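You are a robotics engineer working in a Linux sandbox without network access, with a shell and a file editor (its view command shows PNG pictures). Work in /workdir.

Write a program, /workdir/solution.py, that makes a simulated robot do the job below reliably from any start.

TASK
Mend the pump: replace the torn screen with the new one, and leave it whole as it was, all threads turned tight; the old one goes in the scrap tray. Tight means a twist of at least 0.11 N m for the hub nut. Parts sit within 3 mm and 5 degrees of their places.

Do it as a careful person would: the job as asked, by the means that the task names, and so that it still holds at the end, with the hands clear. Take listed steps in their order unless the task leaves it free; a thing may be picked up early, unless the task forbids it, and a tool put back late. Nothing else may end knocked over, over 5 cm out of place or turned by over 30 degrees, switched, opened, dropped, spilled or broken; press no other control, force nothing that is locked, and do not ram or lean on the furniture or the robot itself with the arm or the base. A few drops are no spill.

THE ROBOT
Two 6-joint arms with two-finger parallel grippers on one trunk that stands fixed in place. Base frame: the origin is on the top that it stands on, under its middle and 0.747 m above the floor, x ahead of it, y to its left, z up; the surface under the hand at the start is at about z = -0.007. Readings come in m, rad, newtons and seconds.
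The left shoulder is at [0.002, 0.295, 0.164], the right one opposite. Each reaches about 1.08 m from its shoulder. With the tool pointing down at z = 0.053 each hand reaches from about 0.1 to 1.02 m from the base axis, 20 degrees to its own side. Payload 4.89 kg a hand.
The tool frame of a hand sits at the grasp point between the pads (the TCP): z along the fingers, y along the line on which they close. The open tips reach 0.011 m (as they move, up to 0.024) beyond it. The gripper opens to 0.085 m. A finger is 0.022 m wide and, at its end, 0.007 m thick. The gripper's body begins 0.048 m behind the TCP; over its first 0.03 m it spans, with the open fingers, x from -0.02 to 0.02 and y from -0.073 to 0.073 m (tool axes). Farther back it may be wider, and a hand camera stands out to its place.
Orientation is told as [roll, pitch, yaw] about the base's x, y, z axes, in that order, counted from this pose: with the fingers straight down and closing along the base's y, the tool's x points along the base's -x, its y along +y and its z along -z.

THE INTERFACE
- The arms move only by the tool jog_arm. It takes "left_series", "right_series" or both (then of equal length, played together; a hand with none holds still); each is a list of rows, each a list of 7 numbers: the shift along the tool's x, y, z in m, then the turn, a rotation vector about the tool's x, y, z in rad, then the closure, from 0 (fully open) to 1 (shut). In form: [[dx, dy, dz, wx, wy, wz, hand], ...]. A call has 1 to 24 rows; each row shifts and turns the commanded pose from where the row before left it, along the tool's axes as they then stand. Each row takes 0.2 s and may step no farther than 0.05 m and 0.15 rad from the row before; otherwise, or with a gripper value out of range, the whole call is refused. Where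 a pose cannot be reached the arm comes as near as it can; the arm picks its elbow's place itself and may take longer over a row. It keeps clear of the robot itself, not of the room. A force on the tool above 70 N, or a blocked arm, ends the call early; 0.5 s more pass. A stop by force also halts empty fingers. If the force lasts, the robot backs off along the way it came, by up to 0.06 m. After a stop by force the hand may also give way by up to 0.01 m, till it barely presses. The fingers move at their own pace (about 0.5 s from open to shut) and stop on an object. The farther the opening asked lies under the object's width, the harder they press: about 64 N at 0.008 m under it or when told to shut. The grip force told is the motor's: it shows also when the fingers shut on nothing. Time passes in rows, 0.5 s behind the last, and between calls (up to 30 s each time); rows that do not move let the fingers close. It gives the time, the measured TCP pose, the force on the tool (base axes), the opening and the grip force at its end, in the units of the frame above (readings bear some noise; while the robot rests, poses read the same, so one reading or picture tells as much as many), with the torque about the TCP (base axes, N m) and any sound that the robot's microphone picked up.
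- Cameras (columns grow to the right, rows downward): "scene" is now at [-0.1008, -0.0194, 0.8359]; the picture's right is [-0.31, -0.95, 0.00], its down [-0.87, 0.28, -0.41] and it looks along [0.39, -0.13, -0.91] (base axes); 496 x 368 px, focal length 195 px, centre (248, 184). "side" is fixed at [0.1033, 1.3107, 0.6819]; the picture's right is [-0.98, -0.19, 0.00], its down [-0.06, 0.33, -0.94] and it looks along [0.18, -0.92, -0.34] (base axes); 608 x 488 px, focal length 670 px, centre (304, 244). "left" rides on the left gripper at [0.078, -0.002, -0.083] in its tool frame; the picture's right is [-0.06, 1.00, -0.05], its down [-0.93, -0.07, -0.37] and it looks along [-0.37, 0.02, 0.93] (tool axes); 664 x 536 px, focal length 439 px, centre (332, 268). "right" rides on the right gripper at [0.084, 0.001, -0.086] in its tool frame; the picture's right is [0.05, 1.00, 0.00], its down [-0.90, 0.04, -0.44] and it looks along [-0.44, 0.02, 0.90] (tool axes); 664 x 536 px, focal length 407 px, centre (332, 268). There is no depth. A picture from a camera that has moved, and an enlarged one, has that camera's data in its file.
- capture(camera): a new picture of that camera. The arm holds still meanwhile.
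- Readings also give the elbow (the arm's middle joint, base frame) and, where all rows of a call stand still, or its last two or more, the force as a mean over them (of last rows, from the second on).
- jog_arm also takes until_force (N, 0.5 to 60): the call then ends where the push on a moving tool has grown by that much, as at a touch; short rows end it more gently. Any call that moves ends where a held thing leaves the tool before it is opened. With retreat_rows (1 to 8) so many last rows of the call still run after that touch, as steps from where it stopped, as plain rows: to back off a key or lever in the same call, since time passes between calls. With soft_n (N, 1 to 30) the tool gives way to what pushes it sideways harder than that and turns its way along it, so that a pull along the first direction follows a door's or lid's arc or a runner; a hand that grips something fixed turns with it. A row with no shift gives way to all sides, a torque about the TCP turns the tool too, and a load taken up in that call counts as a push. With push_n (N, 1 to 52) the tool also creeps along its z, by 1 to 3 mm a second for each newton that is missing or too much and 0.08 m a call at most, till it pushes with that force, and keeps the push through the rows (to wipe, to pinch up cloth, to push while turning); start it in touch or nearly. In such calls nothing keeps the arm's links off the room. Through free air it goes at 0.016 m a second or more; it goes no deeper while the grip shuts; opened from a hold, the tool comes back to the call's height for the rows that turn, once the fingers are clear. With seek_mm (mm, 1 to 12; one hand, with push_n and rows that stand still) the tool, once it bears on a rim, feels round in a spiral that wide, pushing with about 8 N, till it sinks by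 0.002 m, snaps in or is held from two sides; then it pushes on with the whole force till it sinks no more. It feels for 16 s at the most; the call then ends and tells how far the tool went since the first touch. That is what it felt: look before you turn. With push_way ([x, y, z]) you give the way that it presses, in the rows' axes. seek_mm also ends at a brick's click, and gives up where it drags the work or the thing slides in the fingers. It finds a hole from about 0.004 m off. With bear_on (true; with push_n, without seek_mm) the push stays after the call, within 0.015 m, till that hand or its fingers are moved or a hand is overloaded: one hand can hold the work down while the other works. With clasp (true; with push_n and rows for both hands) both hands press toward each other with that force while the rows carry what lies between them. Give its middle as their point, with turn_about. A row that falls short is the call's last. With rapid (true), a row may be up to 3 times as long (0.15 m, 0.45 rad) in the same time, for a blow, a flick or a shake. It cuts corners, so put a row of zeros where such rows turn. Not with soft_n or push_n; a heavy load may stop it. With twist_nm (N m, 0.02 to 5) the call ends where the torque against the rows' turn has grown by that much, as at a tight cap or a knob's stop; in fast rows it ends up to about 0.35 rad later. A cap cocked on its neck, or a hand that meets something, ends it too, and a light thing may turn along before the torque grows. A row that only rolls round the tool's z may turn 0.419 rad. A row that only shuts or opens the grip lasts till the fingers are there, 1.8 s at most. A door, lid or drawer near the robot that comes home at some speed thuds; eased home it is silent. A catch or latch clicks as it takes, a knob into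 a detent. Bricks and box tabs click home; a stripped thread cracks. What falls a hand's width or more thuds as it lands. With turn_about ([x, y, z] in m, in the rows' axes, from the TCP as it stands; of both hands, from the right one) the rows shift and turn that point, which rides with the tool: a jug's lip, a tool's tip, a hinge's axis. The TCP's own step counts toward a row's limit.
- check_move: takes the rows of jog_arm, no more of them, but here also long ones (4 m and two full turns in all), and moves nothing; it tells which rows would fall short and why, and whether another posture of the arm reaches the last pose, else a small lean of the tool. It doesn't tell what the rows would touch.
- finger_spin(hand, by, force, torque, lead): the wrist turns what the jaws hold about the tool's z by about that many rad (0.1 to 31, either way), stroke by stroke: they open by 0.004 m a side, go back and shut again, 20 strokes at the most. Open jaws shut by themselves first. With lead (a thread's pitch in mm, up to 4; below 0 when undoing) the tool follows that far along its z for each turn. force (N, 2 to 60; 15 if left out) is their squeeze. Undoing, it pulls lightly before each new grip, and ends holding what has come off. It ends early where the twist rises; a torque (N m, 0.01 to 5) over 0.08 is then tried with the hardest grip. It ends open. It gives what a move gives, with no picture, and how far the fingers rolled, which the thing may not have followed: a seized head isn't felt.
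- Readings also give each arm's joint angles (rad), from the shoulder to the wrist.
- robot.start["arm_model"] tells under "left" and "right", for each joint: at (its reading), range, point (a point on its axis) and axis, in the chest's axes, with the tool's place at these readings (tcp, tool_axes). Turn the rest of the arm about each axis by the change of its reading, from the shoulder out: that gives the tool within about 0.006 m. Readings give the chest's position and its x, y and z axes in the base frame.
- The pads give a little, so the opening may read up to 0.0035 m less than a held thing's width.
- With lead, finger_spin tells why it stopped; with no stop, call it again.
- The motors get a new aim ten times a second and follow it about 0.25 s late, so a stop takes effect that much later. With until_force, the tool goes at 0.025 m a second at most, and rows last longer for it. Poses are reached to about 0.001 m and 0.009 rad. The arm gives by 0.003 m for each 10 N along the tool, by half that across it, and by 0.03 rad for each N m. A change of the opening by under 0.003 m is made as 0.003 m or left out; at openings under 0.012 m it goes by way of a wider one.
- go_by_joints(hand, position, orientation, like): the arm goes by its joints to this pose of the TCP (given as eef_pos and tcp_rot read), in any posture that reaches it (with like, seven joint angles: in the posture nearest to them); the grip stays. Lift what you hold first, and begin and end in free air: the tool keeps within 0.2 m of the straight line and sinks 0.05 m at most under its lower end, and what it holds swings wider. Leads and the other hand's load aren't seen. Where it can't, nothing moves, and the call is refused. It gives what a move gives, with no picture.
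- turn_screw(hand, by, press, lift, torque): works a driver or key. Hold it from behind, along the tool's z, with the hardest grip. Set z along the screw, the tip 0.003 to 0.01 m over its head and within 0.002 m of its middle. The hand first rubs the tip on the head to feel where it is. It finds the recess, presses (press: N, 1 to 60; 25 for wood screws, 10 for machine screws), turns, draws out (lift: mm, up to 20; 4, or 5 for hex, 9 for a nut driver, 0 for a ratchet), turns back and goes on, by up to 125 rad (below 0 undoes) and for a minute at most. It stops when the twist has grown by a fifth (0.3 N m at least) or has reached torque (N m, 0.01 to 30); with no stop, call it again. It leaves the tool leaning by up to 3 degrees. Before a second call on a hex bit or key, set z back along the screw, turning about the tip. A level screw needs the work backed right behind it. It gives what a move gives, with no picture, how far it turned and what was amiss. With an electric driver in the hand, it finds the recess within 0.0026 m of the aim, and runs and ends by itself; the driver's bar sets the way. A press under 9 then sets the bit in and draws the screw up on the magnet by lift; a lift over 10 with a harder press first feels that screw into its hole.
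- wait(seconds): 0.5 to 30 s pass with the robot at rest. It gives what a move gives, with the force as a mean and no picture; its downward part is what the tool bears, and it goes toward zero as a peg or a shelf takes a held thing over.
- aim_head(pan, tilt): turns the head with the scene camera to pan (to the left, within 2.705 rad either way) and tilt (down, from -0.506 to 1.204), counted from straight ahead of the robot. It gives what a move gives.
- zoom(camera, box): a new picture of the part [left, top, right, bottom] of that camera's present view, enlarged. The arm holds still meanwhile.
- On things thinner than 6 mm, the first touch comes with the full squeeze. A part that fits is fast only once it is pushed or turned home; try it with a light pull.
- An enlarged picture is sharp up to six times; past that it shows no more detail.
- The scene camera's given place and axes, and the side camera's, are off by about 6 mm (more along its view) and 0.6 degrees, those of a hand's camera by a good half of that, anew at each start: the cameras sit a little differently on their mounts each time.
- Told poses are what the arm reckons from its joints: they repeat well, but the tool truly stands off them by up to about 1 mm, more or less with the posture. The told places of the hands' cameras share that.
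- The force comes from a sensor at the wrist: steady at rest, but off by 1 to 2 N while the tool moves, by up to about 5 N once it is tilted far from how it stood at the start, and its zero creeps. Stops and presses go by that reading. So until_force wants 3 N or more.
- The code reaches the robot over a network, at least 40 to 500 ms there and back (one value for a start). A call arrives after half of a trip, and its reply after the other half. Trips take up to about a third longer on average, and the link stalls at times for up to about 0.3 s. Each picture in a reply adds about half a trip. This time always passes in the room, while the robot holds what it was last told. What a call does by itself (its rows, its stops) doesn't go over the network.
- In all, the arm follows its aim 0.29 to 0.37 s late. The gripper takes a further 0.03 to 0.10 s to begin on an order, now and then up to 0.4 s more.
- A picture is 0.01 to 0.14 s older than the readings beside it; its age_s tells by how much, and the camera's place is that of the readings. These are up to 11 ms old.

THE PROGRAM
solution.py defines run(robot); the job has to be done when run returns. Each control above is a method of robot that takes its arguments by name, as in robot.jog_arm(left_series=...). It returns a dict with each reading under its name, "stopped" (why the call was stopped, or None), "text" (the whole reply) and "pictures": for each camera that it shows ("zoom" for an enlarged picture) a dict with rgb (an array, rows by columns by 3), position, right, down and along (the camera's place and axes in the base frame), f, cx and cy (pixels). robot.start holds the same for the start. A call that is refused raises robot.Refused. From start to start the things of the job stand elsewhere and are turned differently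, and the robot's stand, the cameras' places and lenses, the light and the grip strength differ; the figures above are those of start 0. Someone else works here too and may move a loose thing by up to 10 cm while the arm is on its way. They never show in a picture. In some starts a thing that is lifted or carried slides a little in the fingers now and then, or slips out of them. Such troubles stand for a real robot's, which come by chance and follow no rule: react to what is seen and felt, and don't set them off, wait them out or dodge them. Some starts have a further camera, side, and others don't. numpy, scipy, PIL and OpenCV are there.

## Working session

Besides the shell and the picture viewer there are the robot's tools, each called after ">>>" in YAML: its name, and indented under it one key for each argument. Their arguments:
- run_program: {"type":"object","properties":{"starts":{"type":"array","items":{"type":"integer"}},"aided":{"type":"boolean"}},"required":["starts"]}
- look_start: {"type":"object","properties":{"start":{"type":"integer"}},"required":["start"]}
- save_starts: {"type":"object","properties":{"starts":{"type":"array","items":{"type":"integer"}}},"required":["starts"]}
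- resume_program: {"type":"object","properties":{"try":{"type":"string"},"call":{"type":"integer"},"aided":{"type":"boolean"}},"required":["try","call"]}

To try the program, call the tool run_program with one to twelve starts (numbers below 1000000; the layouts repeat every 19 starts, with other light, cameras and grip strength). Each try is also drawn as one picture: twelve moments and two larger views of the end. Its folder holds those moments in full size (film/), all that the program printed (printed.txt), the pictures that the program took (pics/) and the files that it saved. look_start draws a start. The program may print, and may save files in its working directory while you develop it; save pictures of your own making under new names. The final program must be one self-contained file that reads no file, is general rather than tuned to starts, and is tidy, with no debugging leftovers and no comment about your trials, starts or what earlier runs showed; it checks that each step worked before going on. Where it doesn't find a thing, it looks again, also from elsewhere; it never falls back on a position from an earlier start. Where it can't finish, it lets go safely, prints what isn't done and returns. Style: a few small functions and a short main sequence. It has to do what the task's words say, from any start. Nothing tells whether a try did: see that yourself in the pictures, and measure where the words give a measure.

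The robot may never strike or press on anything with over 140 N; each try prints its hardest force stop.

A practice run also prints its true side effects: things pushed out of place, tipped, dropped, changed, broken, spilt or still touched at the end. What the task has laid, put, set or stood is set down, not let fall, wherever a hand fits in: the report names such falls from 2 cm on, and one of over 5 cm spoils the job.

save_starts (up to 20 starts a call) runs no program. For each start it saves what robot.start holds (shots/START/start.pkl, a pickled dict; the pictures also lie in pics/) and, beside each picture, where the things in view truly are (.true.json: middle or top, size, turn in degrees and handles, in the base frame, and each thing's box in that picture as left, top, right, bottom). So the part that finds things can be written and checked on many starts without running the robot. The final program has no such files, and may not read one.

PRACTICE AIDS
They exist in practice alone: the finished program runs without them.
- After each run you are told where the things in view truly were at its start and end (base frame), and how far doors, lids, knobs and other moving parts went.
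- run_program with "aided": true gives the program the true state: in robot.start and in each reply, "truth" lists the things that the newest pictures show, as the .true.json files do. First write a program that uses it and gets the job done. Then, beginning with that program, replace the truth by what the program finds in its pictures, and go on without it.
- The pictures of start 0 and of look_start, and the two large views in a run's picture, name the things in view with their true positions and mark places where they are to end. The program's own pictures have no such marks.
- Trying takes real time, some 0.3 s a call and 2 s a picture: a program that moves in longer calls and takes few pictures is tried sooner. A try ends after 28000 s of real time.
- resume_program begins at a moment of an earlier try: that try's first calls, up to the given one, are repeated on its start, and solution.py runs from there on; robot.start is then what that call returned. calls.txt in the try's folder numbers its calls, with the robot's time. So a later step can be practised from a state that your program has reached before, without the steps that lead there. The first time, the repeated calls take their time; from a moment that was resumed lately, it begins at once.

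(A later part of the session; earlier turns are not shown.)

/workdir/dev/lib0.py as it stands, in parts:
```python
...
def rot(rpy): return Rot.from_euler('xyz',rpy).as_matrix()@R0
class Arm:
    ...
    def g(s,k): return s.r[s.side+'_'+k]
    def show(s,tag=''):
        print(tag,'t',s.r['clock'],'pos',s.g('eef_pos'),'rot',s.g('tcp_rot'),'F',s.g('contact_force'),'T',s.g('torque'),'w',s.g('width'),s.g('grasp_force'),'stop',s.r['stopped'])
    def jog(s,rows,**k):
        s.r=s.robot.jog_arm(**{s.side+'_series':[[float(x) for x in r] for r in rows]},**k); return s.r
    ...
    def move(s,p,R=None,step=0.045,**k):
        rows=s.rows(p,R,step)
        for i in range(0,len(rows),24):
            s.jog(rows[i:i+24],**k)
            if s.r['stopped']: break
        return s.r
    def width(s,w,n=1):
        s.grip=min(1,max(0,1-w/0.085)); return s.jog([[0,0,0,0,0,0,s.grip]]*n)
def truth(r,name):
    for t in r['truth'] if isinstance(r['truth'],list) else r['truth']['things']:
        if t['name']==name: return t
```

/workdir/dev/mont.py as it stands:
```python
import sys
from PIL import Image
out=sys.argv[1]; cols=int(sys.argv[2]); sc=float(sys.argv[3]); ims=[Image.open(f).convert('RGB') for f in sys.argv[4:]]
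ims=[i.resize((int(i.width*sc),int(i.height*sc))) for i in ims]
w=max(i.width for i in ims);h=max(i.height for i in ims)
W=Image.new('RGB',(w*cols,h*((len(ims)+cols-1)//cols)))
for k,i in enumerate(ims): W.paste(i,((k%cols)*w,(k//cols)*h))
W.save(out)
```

View /workdir/m.png

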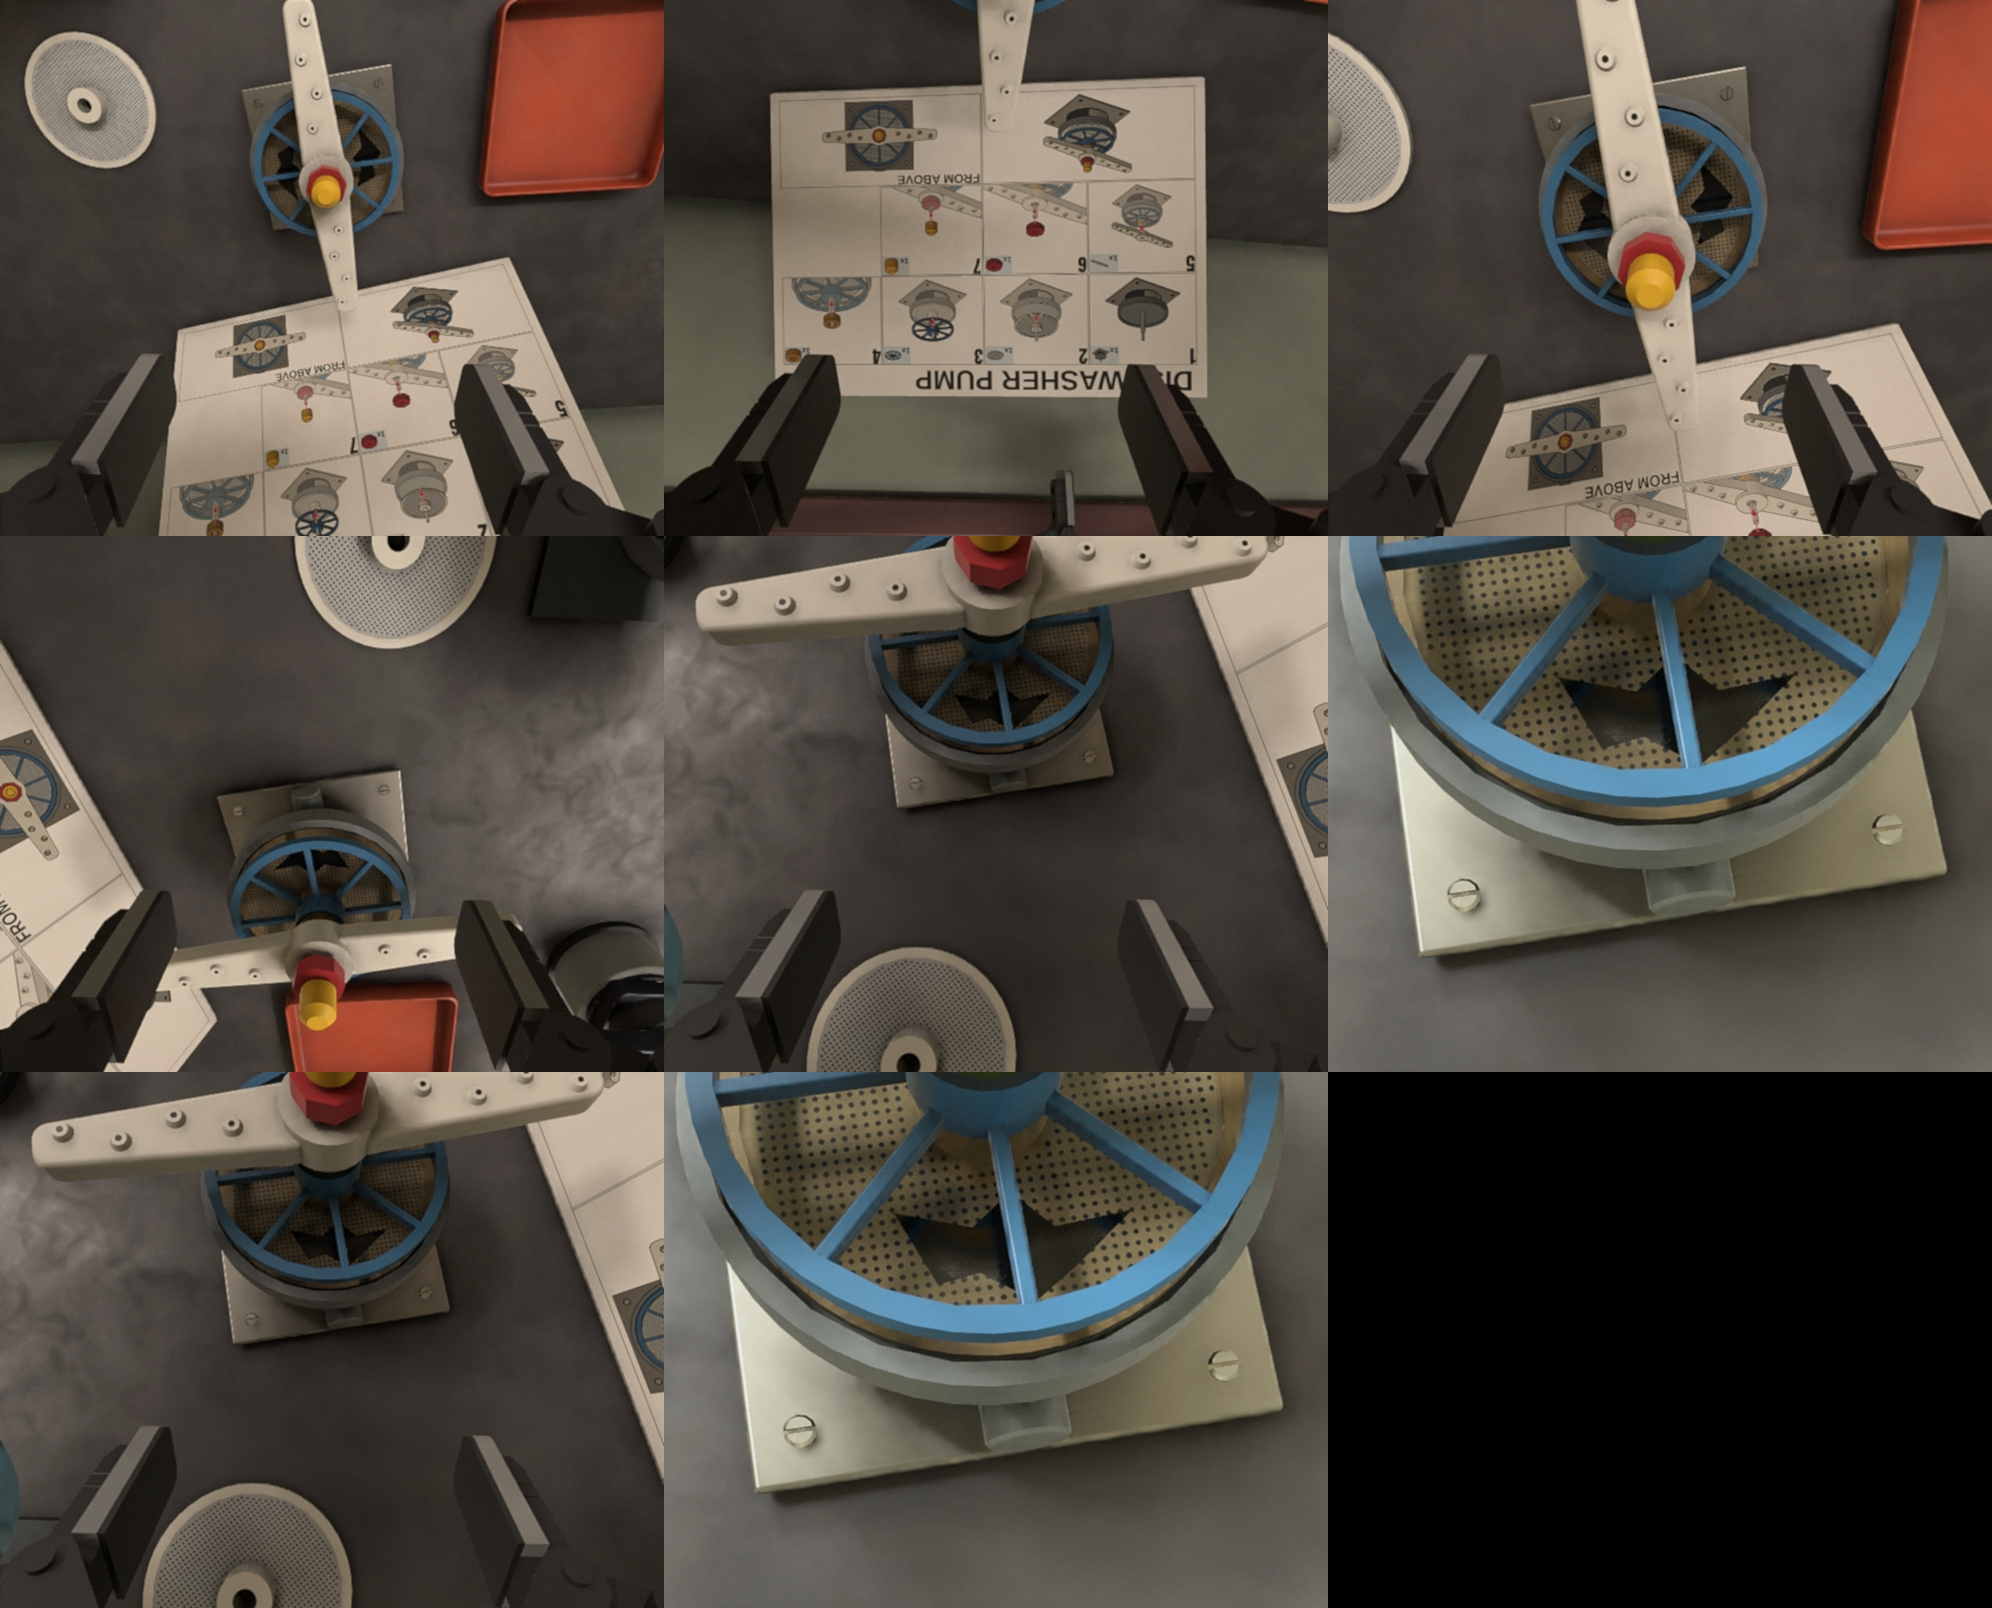

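View /workdir/runs/002_start0/film.png

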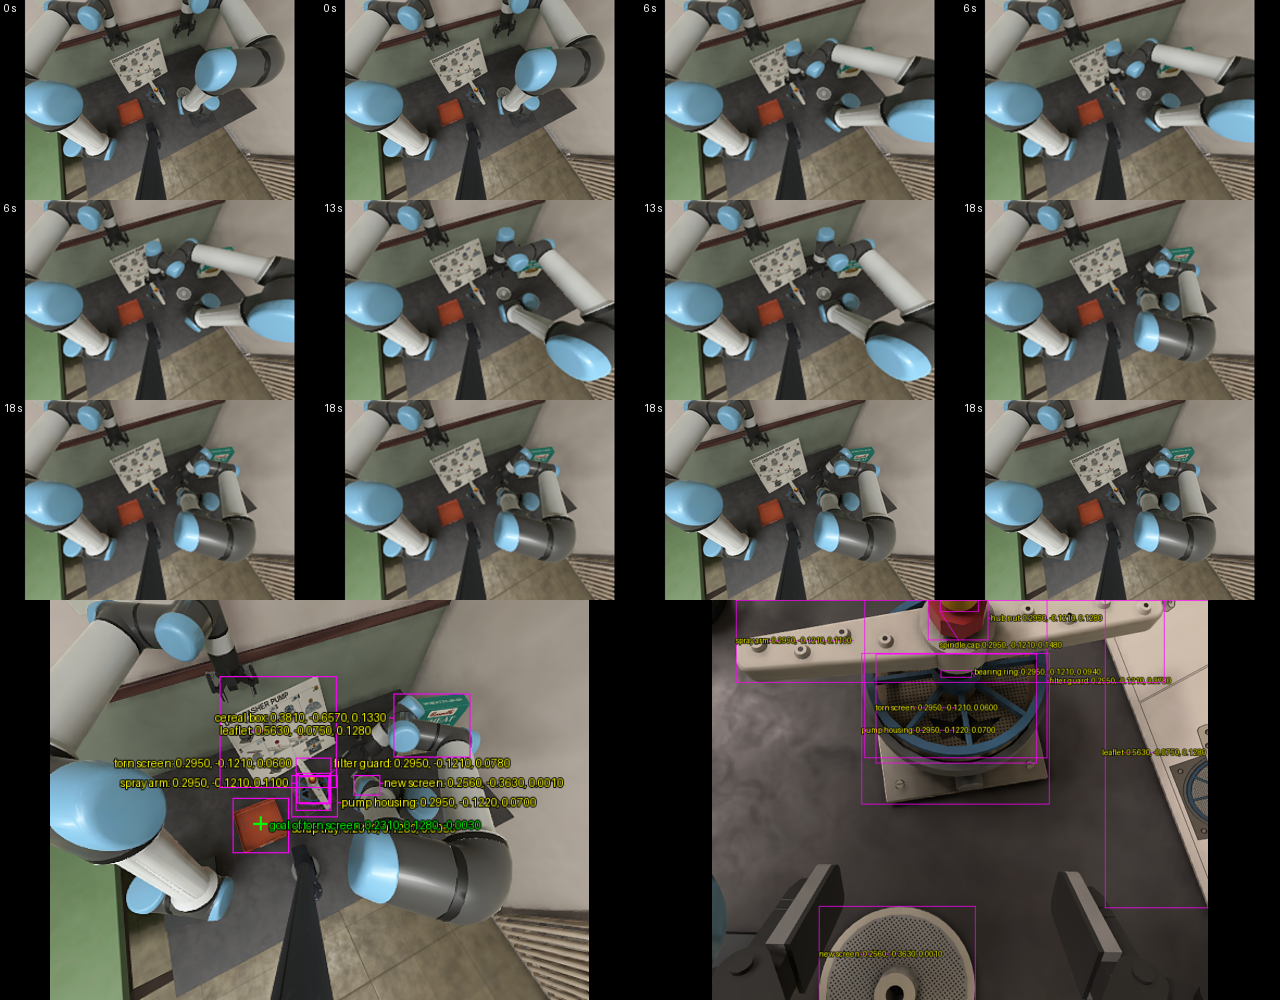

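```bash
cd /workdir; cat dev/lib0.py > solution.py; cat >> solution.py <<'E'
def extra(r):
    for l in r['text'].split('\n'):
        if not any(l.startswith(k) for k in ('left_','right_eef','right_tcp','right_joint ','right_elbow','chest','head','clock','right_width','right_grasp','right_torque','right_contact')): print('    |',l)
def tr(r,*names):
    for n in names:
        t=truth(r,n)
        if t: print('    >',n,t['centre'],t['yaw'],t['tilt'],t['foot_top_z'])
def run(robot):
    a=Arm(robot,'right')
    c=np.array(truth(robot.start,'spindle cap')['centre'])
    n=np.array(truth(robot.start,'hub nut')['centre'])
    a.move([c[0]+0.03,c[1],0.33],rot([0,-0.6,0.2])); a.show()
    robot.zoom(camera='right',box=[100,180,330,370])
    robot.zoom(camera='right',box=[315,180,545,370])
    a.move([c[0],c[1],0.22],rot([0,0,0])); a.show()
    a.width(0.05); a.show()
    a.move(c+[0,0,0.01],rot([0,0,0]),step=0.02); a.show()
    a.move(c+[0,0,0.01],rot([0,0,0]),step=0.02); a.show()
    robot.capture(camera='right')
    a.width(0.018); a.show(); extra(a.r)
    robot.capture(camera='right')
    for i in range(6):
        a.jog([[0,0,-0.002,0,0,0,a.grip]]); a.show('pull'); extra(a.r); tr(a.r,'spindle cap')
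    a.jog([[0,0,-0.01,0,0,0,a.grip]]*2); a.show('pull'); extra(a.r); tr(a.r,'spindle cap')
    robot.capture(camera='right')
    robot.zoom(camera='right',box=[200,250,464,470])
    p=np.array([0.38,-0.26,0.0])
    a.move(p+[0,0,0.2],rot([0,0,0]))
    a.move(p+[0,0,0.03],rot([0,0,0]))
    a.move(p+[0,0,0.0],rot([0,0,0]),step=0.002,until_force=4); a.show('down'); extra(a.r); tr(a.r,'spindle cap')
    a.width(0.05);a.show(); extra(a.r)
    a.move(p+[0,0,0.2],rot([0,0,0])); tr(a.r,'spindle cap')
    R=rot([0,0,np.radians(11)])
    a.move([c[0],c[1],0.2],R)
    robot.zoom(camera='right',box=[200,200,464,420])
    a.move(n+[0,0,0.014],R,step=0.02); a.show()
    robot.capture(camera='right')
    for i in range(4):
        a.r=robot.finger_spin(hand='right',by=-6.28,force=30,lead=-2); a.show('spin'); extra(a.r); tr(a.r,'hub nut','spray arm')
    robot.capture(camera='right')
E
```

```text
(no output)
```

>>> run_program:
  starts: [0]
  aided: true

```text
start 0: the program ran to its end; ended at 196 s after 33 calls; force stops 0; side effects: the hand isn't clear of wash arm; picture: runs/003_start0/film.png
truly, at the start (base frame, m): pump housing middle [0.295, -0.122, 0.07], turned -169.0 degrees; new screen middle [0.256, -0.363, 0.001], turned 129.0 degrees; filter guard middle [0.295, -0.121, 0.078], turned -169.0 degrees; bearing ring middle [0.295, -0.121, 0.094], turned -169.0 degrees; spray arm middle [0.295, -0.121, 0.11], turned -169.0 degrees; hub nut middle [0.295, -0.121, 0.128], turned -169.0 degrees; spindle cap middle [0.295, -0.121, 0.148], turned -169.0 degrees; torn screen middle [0.295, -0.121, 0.06], turned -169.0 degrees; scrap tray top [0.231, 0.128, -0.003], turned -84.0 degrees; leaflet middle [0.563, -0.075, 0.128], turned -73.0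 degrees; cereal box middle [0.381, -0.657, 0.133], turned -99.0 degrees
truly, at the end (base frame, m): pump housing middle [0.295, -0.122, 0.07], turned -169.0 degrees; new screen middle [0.256, -0.363, 0.001], turned 129.0 degrees; filter guard middle [0.295, -0.12, 0.078], turned -168.0 degrees; bearing ring middle [0.295, -0.12, 0.094], turned -168.0 degrees; spray arm middle [0.295, -0.12, 0.11], turned -168.0 degrees; hub nut middle [0.294, -0.121, 0.132], turned -167.0 degrees; spindle cap middle [0.382, -0.262, 0.003], turned -170.0 degrees; torn screen middle [0.295, -0.12, 0.06], turned -168.0 degrees; scrap tray top [0.231, 0.128, -0.003], turned -84.0 degrees; leaflet middle [0.563, -0.075, 0.128], turned -73.0 degrees; scrap tray middle [0.231, 0.128, 0.005], turned -84.0 degrees
's z of: [2.443, -3.491]
    > spindle cap [0.295, -0.121, 0.179] -169.0 0 [0.169, 0.189]
down t 22.7 pos [0.3809, -0.2604, 0.0169] rot [-0.002, 0.0, 0.0] F [-0.4, -0.3, 0.8] T [0.05, -0.08, 0.01] w 0.0204 16.9 stop stopped in row 10 (right hand): the force on the tool changed by as much as was asked; the commanded pose now lies on the row's line, as far along as the tool got
    | right joints allow a turn about the tool's z of: [2.967, -3.142]
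    | stopped in row 10 (right hand): the force on the tool changed by as much as was asked; the commanded pose now lies on the row's line, as far along as the tool got
    > spindle cap [0.381, -0.261, 0.006] -169.0 0 [-0.004, 0.016]
 t 23.8 pos [0.381, -0.2604, 0.0168] rot [-0.002, 0.0, 0.0] F [-0.4, -0.3, 0.6] T [0.04, -0.06, 0.01] w 0.0504 0.1 stop None
    | right_mean force: [-0.47, -0.41, 0.49]
    | right joints allow a turn about the tool's z of: [2.967, -3.142]
    > spindle cap [0.382, -0.262, 0.003] -170.0 0 [-0.007, 0.013]
 t 28.8 pos [0.2955, -0.1215, 0.142] rot [0.0, 0.0, 0.19] F [-0.3, 0.4, 0.0] T [-0.06, -0.06, 0.01] w 0.0504 0.1 stop None
spin t 76.4 pos [0.2942, -0.1206, 0.1446] rot [0.0, -0.007, 0.173] F [-0.2, -0.3, -0.4] T [0.05, -0.03, 0.0] w 0.0476 0.2 stop None
    | right_mean force: [-0.37, -0.27, -0.25]
    | fingers rolled: -6.283
    | strokes: 5
    > hub nut [0.294, -0.121, 0.129] -168.0 0 [0.122, 0.136]
    > spray arm [0.295, -0.12, 0.11] -168.0 0 [0.101, 0.12]
spin t 115.3 pos [0.294, -0.1205, 0.1472] rot [0.0, -0.019, 0.166] F [-0.7, -0.3, -0.5] T [0.04, -0.11, 0.0] w 0.0476 0.0 stop None
    | right_mean force: [-0.59, -0.26, -0.77]
    | fingers rolled: -6.283
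    | strokes: 4
    > hub nut [0.294, -0.121, 0.13] -169.0 0 [0.123, 0.137]
    > spray arm [0.295, -0.12, 0.11] -168.0 0 [0.101, 0.12]
spin t 155.0 pos [0.2945, -0.1203, 0.1496] rot [-0.005, -0.029, 0.162] F [-1.0, -0.4, 0.0] T [0.05, -0.15, 0.01] w 0.0476 0.1 stop None
    | right_mean force: [-0.95, -0.39, 0.1]
    | fingers rolled: -6.283
    | strokes: 4
    > hub nut [0.294, -0.121, 0.131] -169.0 0 [0.124, 0.138]
    > spray arm [0.295, -0.12, 0.11] -168.0 0 [0.101, 0.12]
spin t 195.9 pos [0.294, -0.1205, 0.1518] rot [0.007, -0.028, 0.157] F [-0.5, -0.2, -0.7] T [0.04, -0.09, -0.01] w 0.0476 0.1 stop None
    | right_mean force: [-0.52, -0.34, -0.68]
    | fingers rolled: -6.283
    | strokes: 4
    > hub nut [0.294, -0.121, 0.132] -167.0 0 [0.125, 0.139]
    > spray arm [0.295, -0.12, 0.11] -168.0 0 [0.101, 0.12]
```

```bash
cd /workdir; grep -v "allow a turn" runs/003_start0/printed.txt | head -30;  python3 dev/mont.py m.png 3 1 $(ls runs/003_start0/pics/*.png | grep -v /000_)
```

```text
 t 2.5 pos [0.325, -0.1211, 0.3301] rot [0.004, -0.597, 0.197] F [-2.5, -0.9, -0.9] T [0.11, -0.36, 0.01] w 0.0851 0.1 stop None
 t 4.6 pos [0.296, -0.1209, 0.2199] rot [0.0, -0.005, 0.0] F [-0.2, -0.7, 0.5] T [0.09, -0.05, 0.0] w 0.0851 0.1 stop None
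 t 5.8 pos [0.2954, -0.1218, 0.2199] rot [0.0, -0.005, 0.0] F [-0.4, 0.0, 0.1] T [-0.01, -0.07, 0.01] w 0.0501 0.1 stop None
 t 7.3 pos [0.2949, -0.1208, 0.1575] rot [-0.004, 0.0, 0.0] F [-1.1, -0.2, 0.4] T [0.03, -0.15, 0.01] w 0.0501 0.1 stop None
 t 8.2 pos [0.2951, -0.1206, 0.1584] rot [-0.002, -0.002, 0.0] F [-0.5, -0.3, -0.2] T [0.04, -0.07, 0.01] w 0.0501 0.1 stop None
 t 9.8 pos [0.2951, -0.1204, 0.1586] rot [-0.002, -0.002, -0.002] F [-0.4, 0.4, 0.3] T [-0.02, -0.05, 0.01] w 0.0204 16.9 stop None
    | right_mean force: [-0.36, 0.25, 0.44]
pull t 10.9 pos [0.2951, -0.1204, 0.1586] rot [-0.002, -0.002, 0.0] F [0.2, 0.7, -2.5] T [-0.04, -0.03, 0.01] w 0.0204 17.2 stop None
    > spindle cap [0.294, -0.121, 0.148] -169.0 0 [0.138, 0.158]
pull t 11.8 pos [0.2951, -0.1204, 0.1586] rot [-0.002, 0.0, 0.0] F [0.8, 0.9, -9.0] T [-0.01, -0.04, 0.03] w 0.0204 16.7 stop None
    > spindle cap [0.294, -0.121, 0.148] -169.0 0 [0.138, 0.158]
pull t 12.8 pos [0.2951, -0.1204, 0.1586] rot [-0.002, -0.002, 0.0] F [1.2, 1.4, -15.7] T [0.01, -0.07, 0.03] w 0.0204 17.2 stop None
    > spindle cap [0.294, -0.121, 0.148] -169.0 0 [0.138, 0.158]
pull t 13.7 pos [0.2953, -0.121, 0.1661] rot [0.003, 0.002, 0.0] F [-0.9, -0.2, 0.0] T [0.02, -0.14, 0.0] w 0.0204 16.6 stop None
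    | heard: pop
    > spindle cap [0.295, -0.121, 0.155] -169.0 0 [0.145, 0.165]
pull t 14.6 pos [0.2953, -0.1208, 0.1685] rot [0.003, 0.002, 0.0] F [-0.7, 0.0, 0.0] T [-0.01, -0.11, 0.0] w 0.0204 17.0 stop None
    > spindle cap [0.295, -0.121, 0.157] -169.0 0 [0.147, 0.167]
pull t 15.6 pos [0.2954, -0.1207, 0.1704] rot [0.003, 0.002, 0.0] F [-0.4, 0.0, -0.1] T [0.01, -0.07, 0.0] w 0.0204 17.1 stop None
    > spindle cap [0.295, -0.121, 0.159] -169.0 0 [0.149, 0.169]
pull t 16.7 pos [0.2951, -0.1209, 0.1902] rot [0.003, 0.002, 0.0] F [0.0, 0.4, -0.3] T [-0.07, 0.0, -0.01] w 0.0204 16.8 stop None
    > spindle cap [0.295, -0.121, 0.179] -169.0 0 [0.169, 0.189]
down t 22.7 pos [0.3809, -0.2604, 0.0169] rot [-0.002, 0.0, 0.0] F [-0.4, -0.3, 0.8] T [0.05, -0.08, 0.01] w 0.0204 16.9 stop stopped in row 10 (right hand): the force on the tool changed by as much as was asked; the commanded pose now lies on the row's line, as far along as the tool got
    | stopped in row 10 (right hand): the force on the tool changed by as much as was asked; the commanded pose now lies on the row's line, as far along as the tool got
    > spindle cap [0.381, -0.261, 0.006] -169.0 0 [-0.004, 0.016]
 t 23.8 pos [0.381, -0.2604, 0.0168] rot [-0.002, 0.0, 0.0] F [-0.4, -0.3, 0.6] T [0.04, -0.06, 0.01] w 0.0504 0.1 stop None
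    | right_mean force: [-0.47, -0.41, 0.49]
    > spindle cap [0.382, -0.262, 0.003] -170.0 0 [-0.007, 0.013]
 t 28.8 pos [0.2955, -0.1215, 0.142] rot [0.0, 0.0, 0.19] F [-0.3, 0.4, 0.0] T [-0.06, -0.06, 0.01] w 0.0504 0.1 stop None
spin t 76.4 pos [0.2942, -0.1206, 0.1446] rot [0.0, -0.007, 0.173] F [-0.2, -0.3, -0.4] T [0.05, -0.03, 0.0] w 0.0476 0.2 stop None
```

View /workdir/m.png

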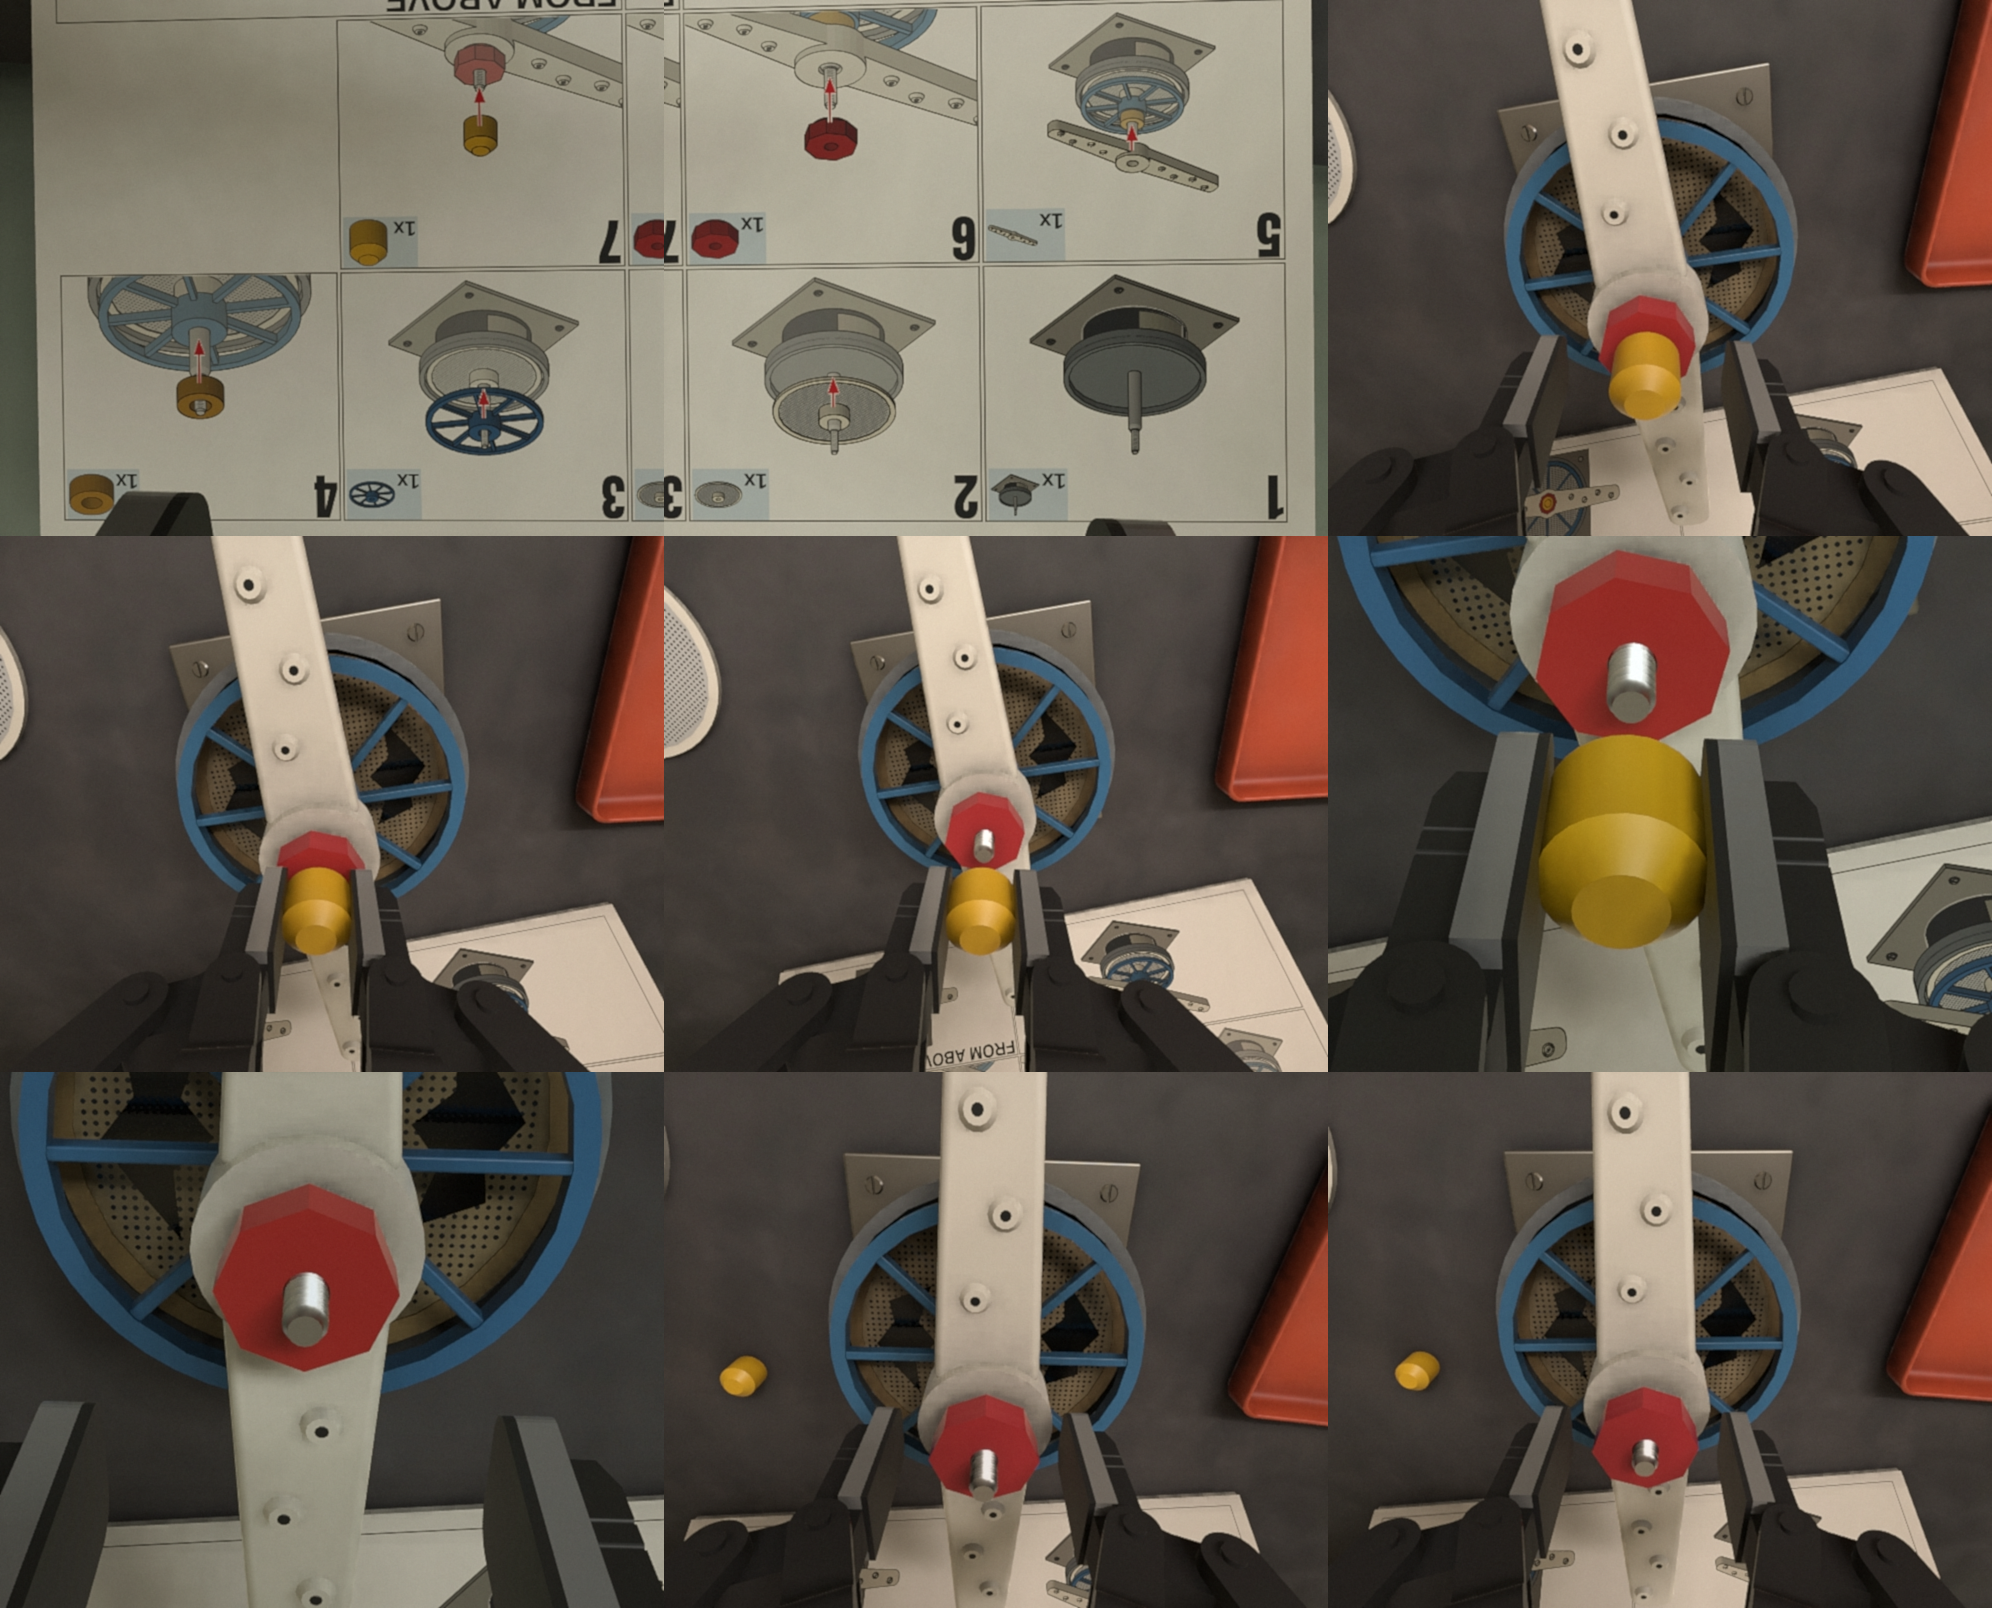

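```bash
cd /workdir; cat >> dev/lib0.py <<'E'
def extra(r):
    for l in r['text'].split('\n'):
        k=l.replace('left','right')
        if not any(k.startswith(x) for x in ('right joints allow','right_eef','right_tcp','right_joint ','right_elbow','chest','head','clock','right_width','right_grasp','right_torque','right_contact','stopped in')): print('    |',l)
def tr(r,*names):
    for n in names:
        t=truth(r,n)
        if t: print('    >',n,t['centre'],t['yaw'],t['tilt'],t['foot_top_z'])
E
cat dev/lib0.py > solution.py; cat >> solution.py <<'E'
def run(robot):
    t0=time.time()
    a=Arm(robot,'right')
    c=np.array([0.2944,-0.1206,0.148])
    n=np.array([0.2944,-0.1206,0.128])
    a.move([c[0],c[1],0.22],rot([0,0,0])); a.show()
    robot.capture(camera='right')
    a.width(0.05); a.show()
    a.move(c+[0,0,0.01],rot([0,0,0]),step=0.02); a.show()
    a.width(0.0); a.show(); extra(a.r)
    a.jog([[0,0,-0.004,0,0,0,a.grip]]*10); a.show('pull'); extra(a.r); tr(a.r,'spindle cap')
    p=np.array([0.38,-0.26,0.0])
    a.move(p+[0,0,0.2],rot([0,0,0]))
    a.move(p+[0,0,0.03],rot([0,0,0]))
    a.move(p+[0,0,0.011],rot([0,0,0]),step=0.004); a.show('down'); extra(a.r); tr(a.r,'spindle cap')
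    a.width(0.05);a.show(); extra(a.r)
    a.move(p+[0,0,0.2],rot([0,0,0])); tr(a.r,'spindle cap')
    R=rot([0,0,np.radians(11+22.5-135)])
    a.move([c[0],c[1],0.2],R)
    for i in range(4):
        a.move(n+[0,0,0.016],R,step=0.02); a.show('fine')
    print(a.r["right joints allow a turn about the tool's z of"], a.g('joint angles'))
    print('real',time.time()-t0)
    op=1-0.042/0.085; cl=1-0.024/0.085
    d=7*np.pi/4/14
    for i in range(32):
        a.jog([[0,0,0,0,0,0,cl],[0,0,-0.001,0,0,0,cl]]+[[0,0,0,0,0,-d,cl]]*14+[[0,0,-0.002,0,0,0,cl]]); a.show('stroke %d'%i); extra(a.r); tr(a.r,'hub nut')
        if a.g('contact_force')[2]>-1.5:
            a.jog([[0,0,-0.002,0,0,0,cl]]); a.show('more')
            if a.g('contact_force')[2]>-2: break
        a.jog([[0,0,0.002,0,0,0,cl],[0,0,0,0,0,0,op]]+[[0,0,0,0,0,d,op]]*14); a.show('back'); extra(a.r)
    print('real',time.time()-t0)
    for i in range(6):
        a.jog([[0,0,-0.004,0,0,0,cl]]); a.show('lift');tr(a.r,'hub nut','spray arm')
    robot.zoom(camera='right',box=[200,250,464,470])
    a.jog([[0,0,-0.01,0,0,0,cl]]*2); a.show('lift');tr(a.r,'hub nut')
    robot.zoom(camera='right',box=[200,250,464,470])
E
```

```text
(no output)
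```

>>> run_program:
  starts: [0]
  aided: true

```text
start 0: the program ran to its end; ended at 107 s after 44 calls; force stops 0; side effects: wash nut is still touched; picture: runs/004_start0/film.png
truly, at the start (base frame, m): pump housing middle [0.295, -0.122, 0.07], turned -169.0 degrees; new screen middle [0.256, -0.363, 0.001], turned 129.0 degrees; filter guard middle [0.295, -0.121, 0.078], turned -169.0 degrees; bearing ring middle [0.295, -0.121, 0.094], turned -169.0 degrees; spray arm middle [0.295, -0.121, 0.11], turned -169.0 degrees; hub nut middle [0.295, -0.121, 0.128], turned -169.0 degrees; spindle cap middle [0.295, -0.121, 0.148], turned -169.0 degrees; torn screen middle [0.295, -0.121, 0.06], turned -169.0 degrees; scrap tray top [0.231, 0.128, -0.003], turned -84.0 degrees; leaflet middle [0.563, -0.075, 0.128], turned -73.0 degrees; cereal box middle [0.381, -0.657, 0.133], turned -99.0 degrees
truly, at the end (base frame, m): pump housing middle [0.295, -0.122, 0.07], turned -169.0 degrees; new screen middle [0.256, -0.363, 0.001], turned 129.0 degrees; filter guard middle [0.294, -0.121, 0.078], turned -169.0 degrees; bearing ring middle [0.294, -0.121, 0.094], turned -169.0 degrees; spray arm middle [0.294, -0.121, 0.11], turned -169.0 degrees; hub nut middle [0.294, -0.119, 0.185], turned 140.0 degrees; spindle cap middle [0.38, -0.259, 0.003], turned -167.0 degrees; torn screen middle [0.294, -0.121, 0.06], turned -169.0 degrees; scrap tray top [0.231, 0.128, -0.003], turned -84.0 degrees; leaflet middle [0.563, -0.075, 0.128], turned -73.0 degrees; scrap tray middle [0.231, 0.128, 0.005], turned -84.0 degrees
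0.1512] rot [0.009, -0.009, -1.883] F [-0.9, -0.1, 0.2] T [0.01, -0.13, 0.0] w 0.0428 0.0 stop None
stroke 7 t 89.9 pos [0.2943, -0.1204, 0.1527] rot [0.002, 0.002, -2.669] F [4.6, -2.5, -3.9] T [0.36, -0.13, -0.03] w 0.0297 37.5 stop None
    > hub nut [0.294, -0.121, 0.136] -175.0 0 [0.129, 0.143]
back t 94.1 pos [0.2936, -0.1203, 0.1519] rot [0.007, -0.012, -1.887] F [-0.8, -0.3, -0.7] T [0.03, -0.12, 0.0] w 0.0423 0.1 stop None
stroke 8 t 98.4 pos [0.2937, -0.1201, 0.1547] rot [0.009, 0.0, -2.665] F [-0.3, -0.6, -0.8] T [0.08, -0.05, 0.0] w 0.0297 37.7 stop None
    > hub nut [0.294, -0.12, 0.138] 140.0 1 [0.131, 0.146]
more t 99.4 pos [0.2939, -0.1202, 0.157] rot [0.009, 0.0, -2.667] F [-0.1, -0.2, -0.2] T [0.02, -0.03, 0.0] w 0.0297 37.6 stop None
real 142.881502866745
lift t 100.3 pos [0.2939, -0.1202, 0.1608] rot [0.009, 0.0, -2.667] F [-0.6, -0.3, -0.7] T [0.04, -0.1, -0.01] w 0.0297 37.2 stop None
    > hub nut [0.294, -0.12, 0.144] 140.0 1 [0.137, 0.152]
    > spray arm [0.294, -0.121, 0.11] -169.0 0 [0.101, 0.12]
lift t 101.2 pos [0.2939, -0.1203, 0.165] rot [0.009, 0.0, -2.667] F [-1.1, -0.2, -0.7] T [0.03, -0.16, 0.0] w 0.0297 37.9 stop None
    > hub nut [0.294, -0.12, 0.148] 140.0 1 [0.141, 0.156]
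    > spray arm [0.294, -0.121, 0.11] -169.0 0 [0.101, 0.12]
lift t 102.2 pos [0.2939, -0.1203, 0.1689] rot [0.009, 0.0, -2.667] F [-0.2, 0.1, -0.7] T [-0.01, -0.04, -0.01] w 0.0297 37.5 stop None
    > hub nut [0.294, -0.12, 0.153] 140.0 1 [0.145, 0.16]
    > spray arm [0.294, -0.121, 0.11] -169.0 0 [0.101, 0.12]
lift t 103.1 pos [0.2939, -0.1203, 0.173] rot [0.009, 0.0, -2.667] F [0.0, -0.8, -0.4] T [0.1, 0.0, -0.01] w 0.0297 37.5 stop None
    > hub nut [0.294, -0.12, 0.157] 140.0 1 [0.149, 0.164]
    > spray arm [0.294, -0.121, 0.11] -169.0 0 [0.101, 0.12]
lift t 104.1 pos [0.2929, -0.12, 0.177] rot [0.009, 0.0, -2.667] F [-0.1, 0.2, -1.0] T [-0.04, -0.02, 0.0] w 0.0297 37.7 stop None
    > hub nut [0.293, -0.12, 0.161] 140.0 1 [0.153, 0.168]
    > spray arm [0.294, -0.121, 0.11] -169.0 0 [0.101, 0.12]
lift t 105.0 pos [0.294, -0.1193, 0.1809] rot [0.009, 0.0, -2.667] F [-0.4, -0.8, -0.9] T [0.11, -0.06, -0.01] w 0.0297 37.4 stop None
    > hub nut [0.294, -0.12, 0.164] 140.0 1 [0.157, 0.172]
    > spray arm [0.294, -0.121, 0.11] -169.0 0 [0.101, 0.12]
lift t 106.3 pos [0.2934, -0.1193, 0.2015] rot [0.009, 0.0, -2.667] F [-0.6, 0.1, -0.3] T [-0.03, -0.08, 0.0] w 0.0297 37.8 stop None
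    > hub nut [0.294, -0.119, 0.185] 140.0 1 [0.178, 0.193]
```

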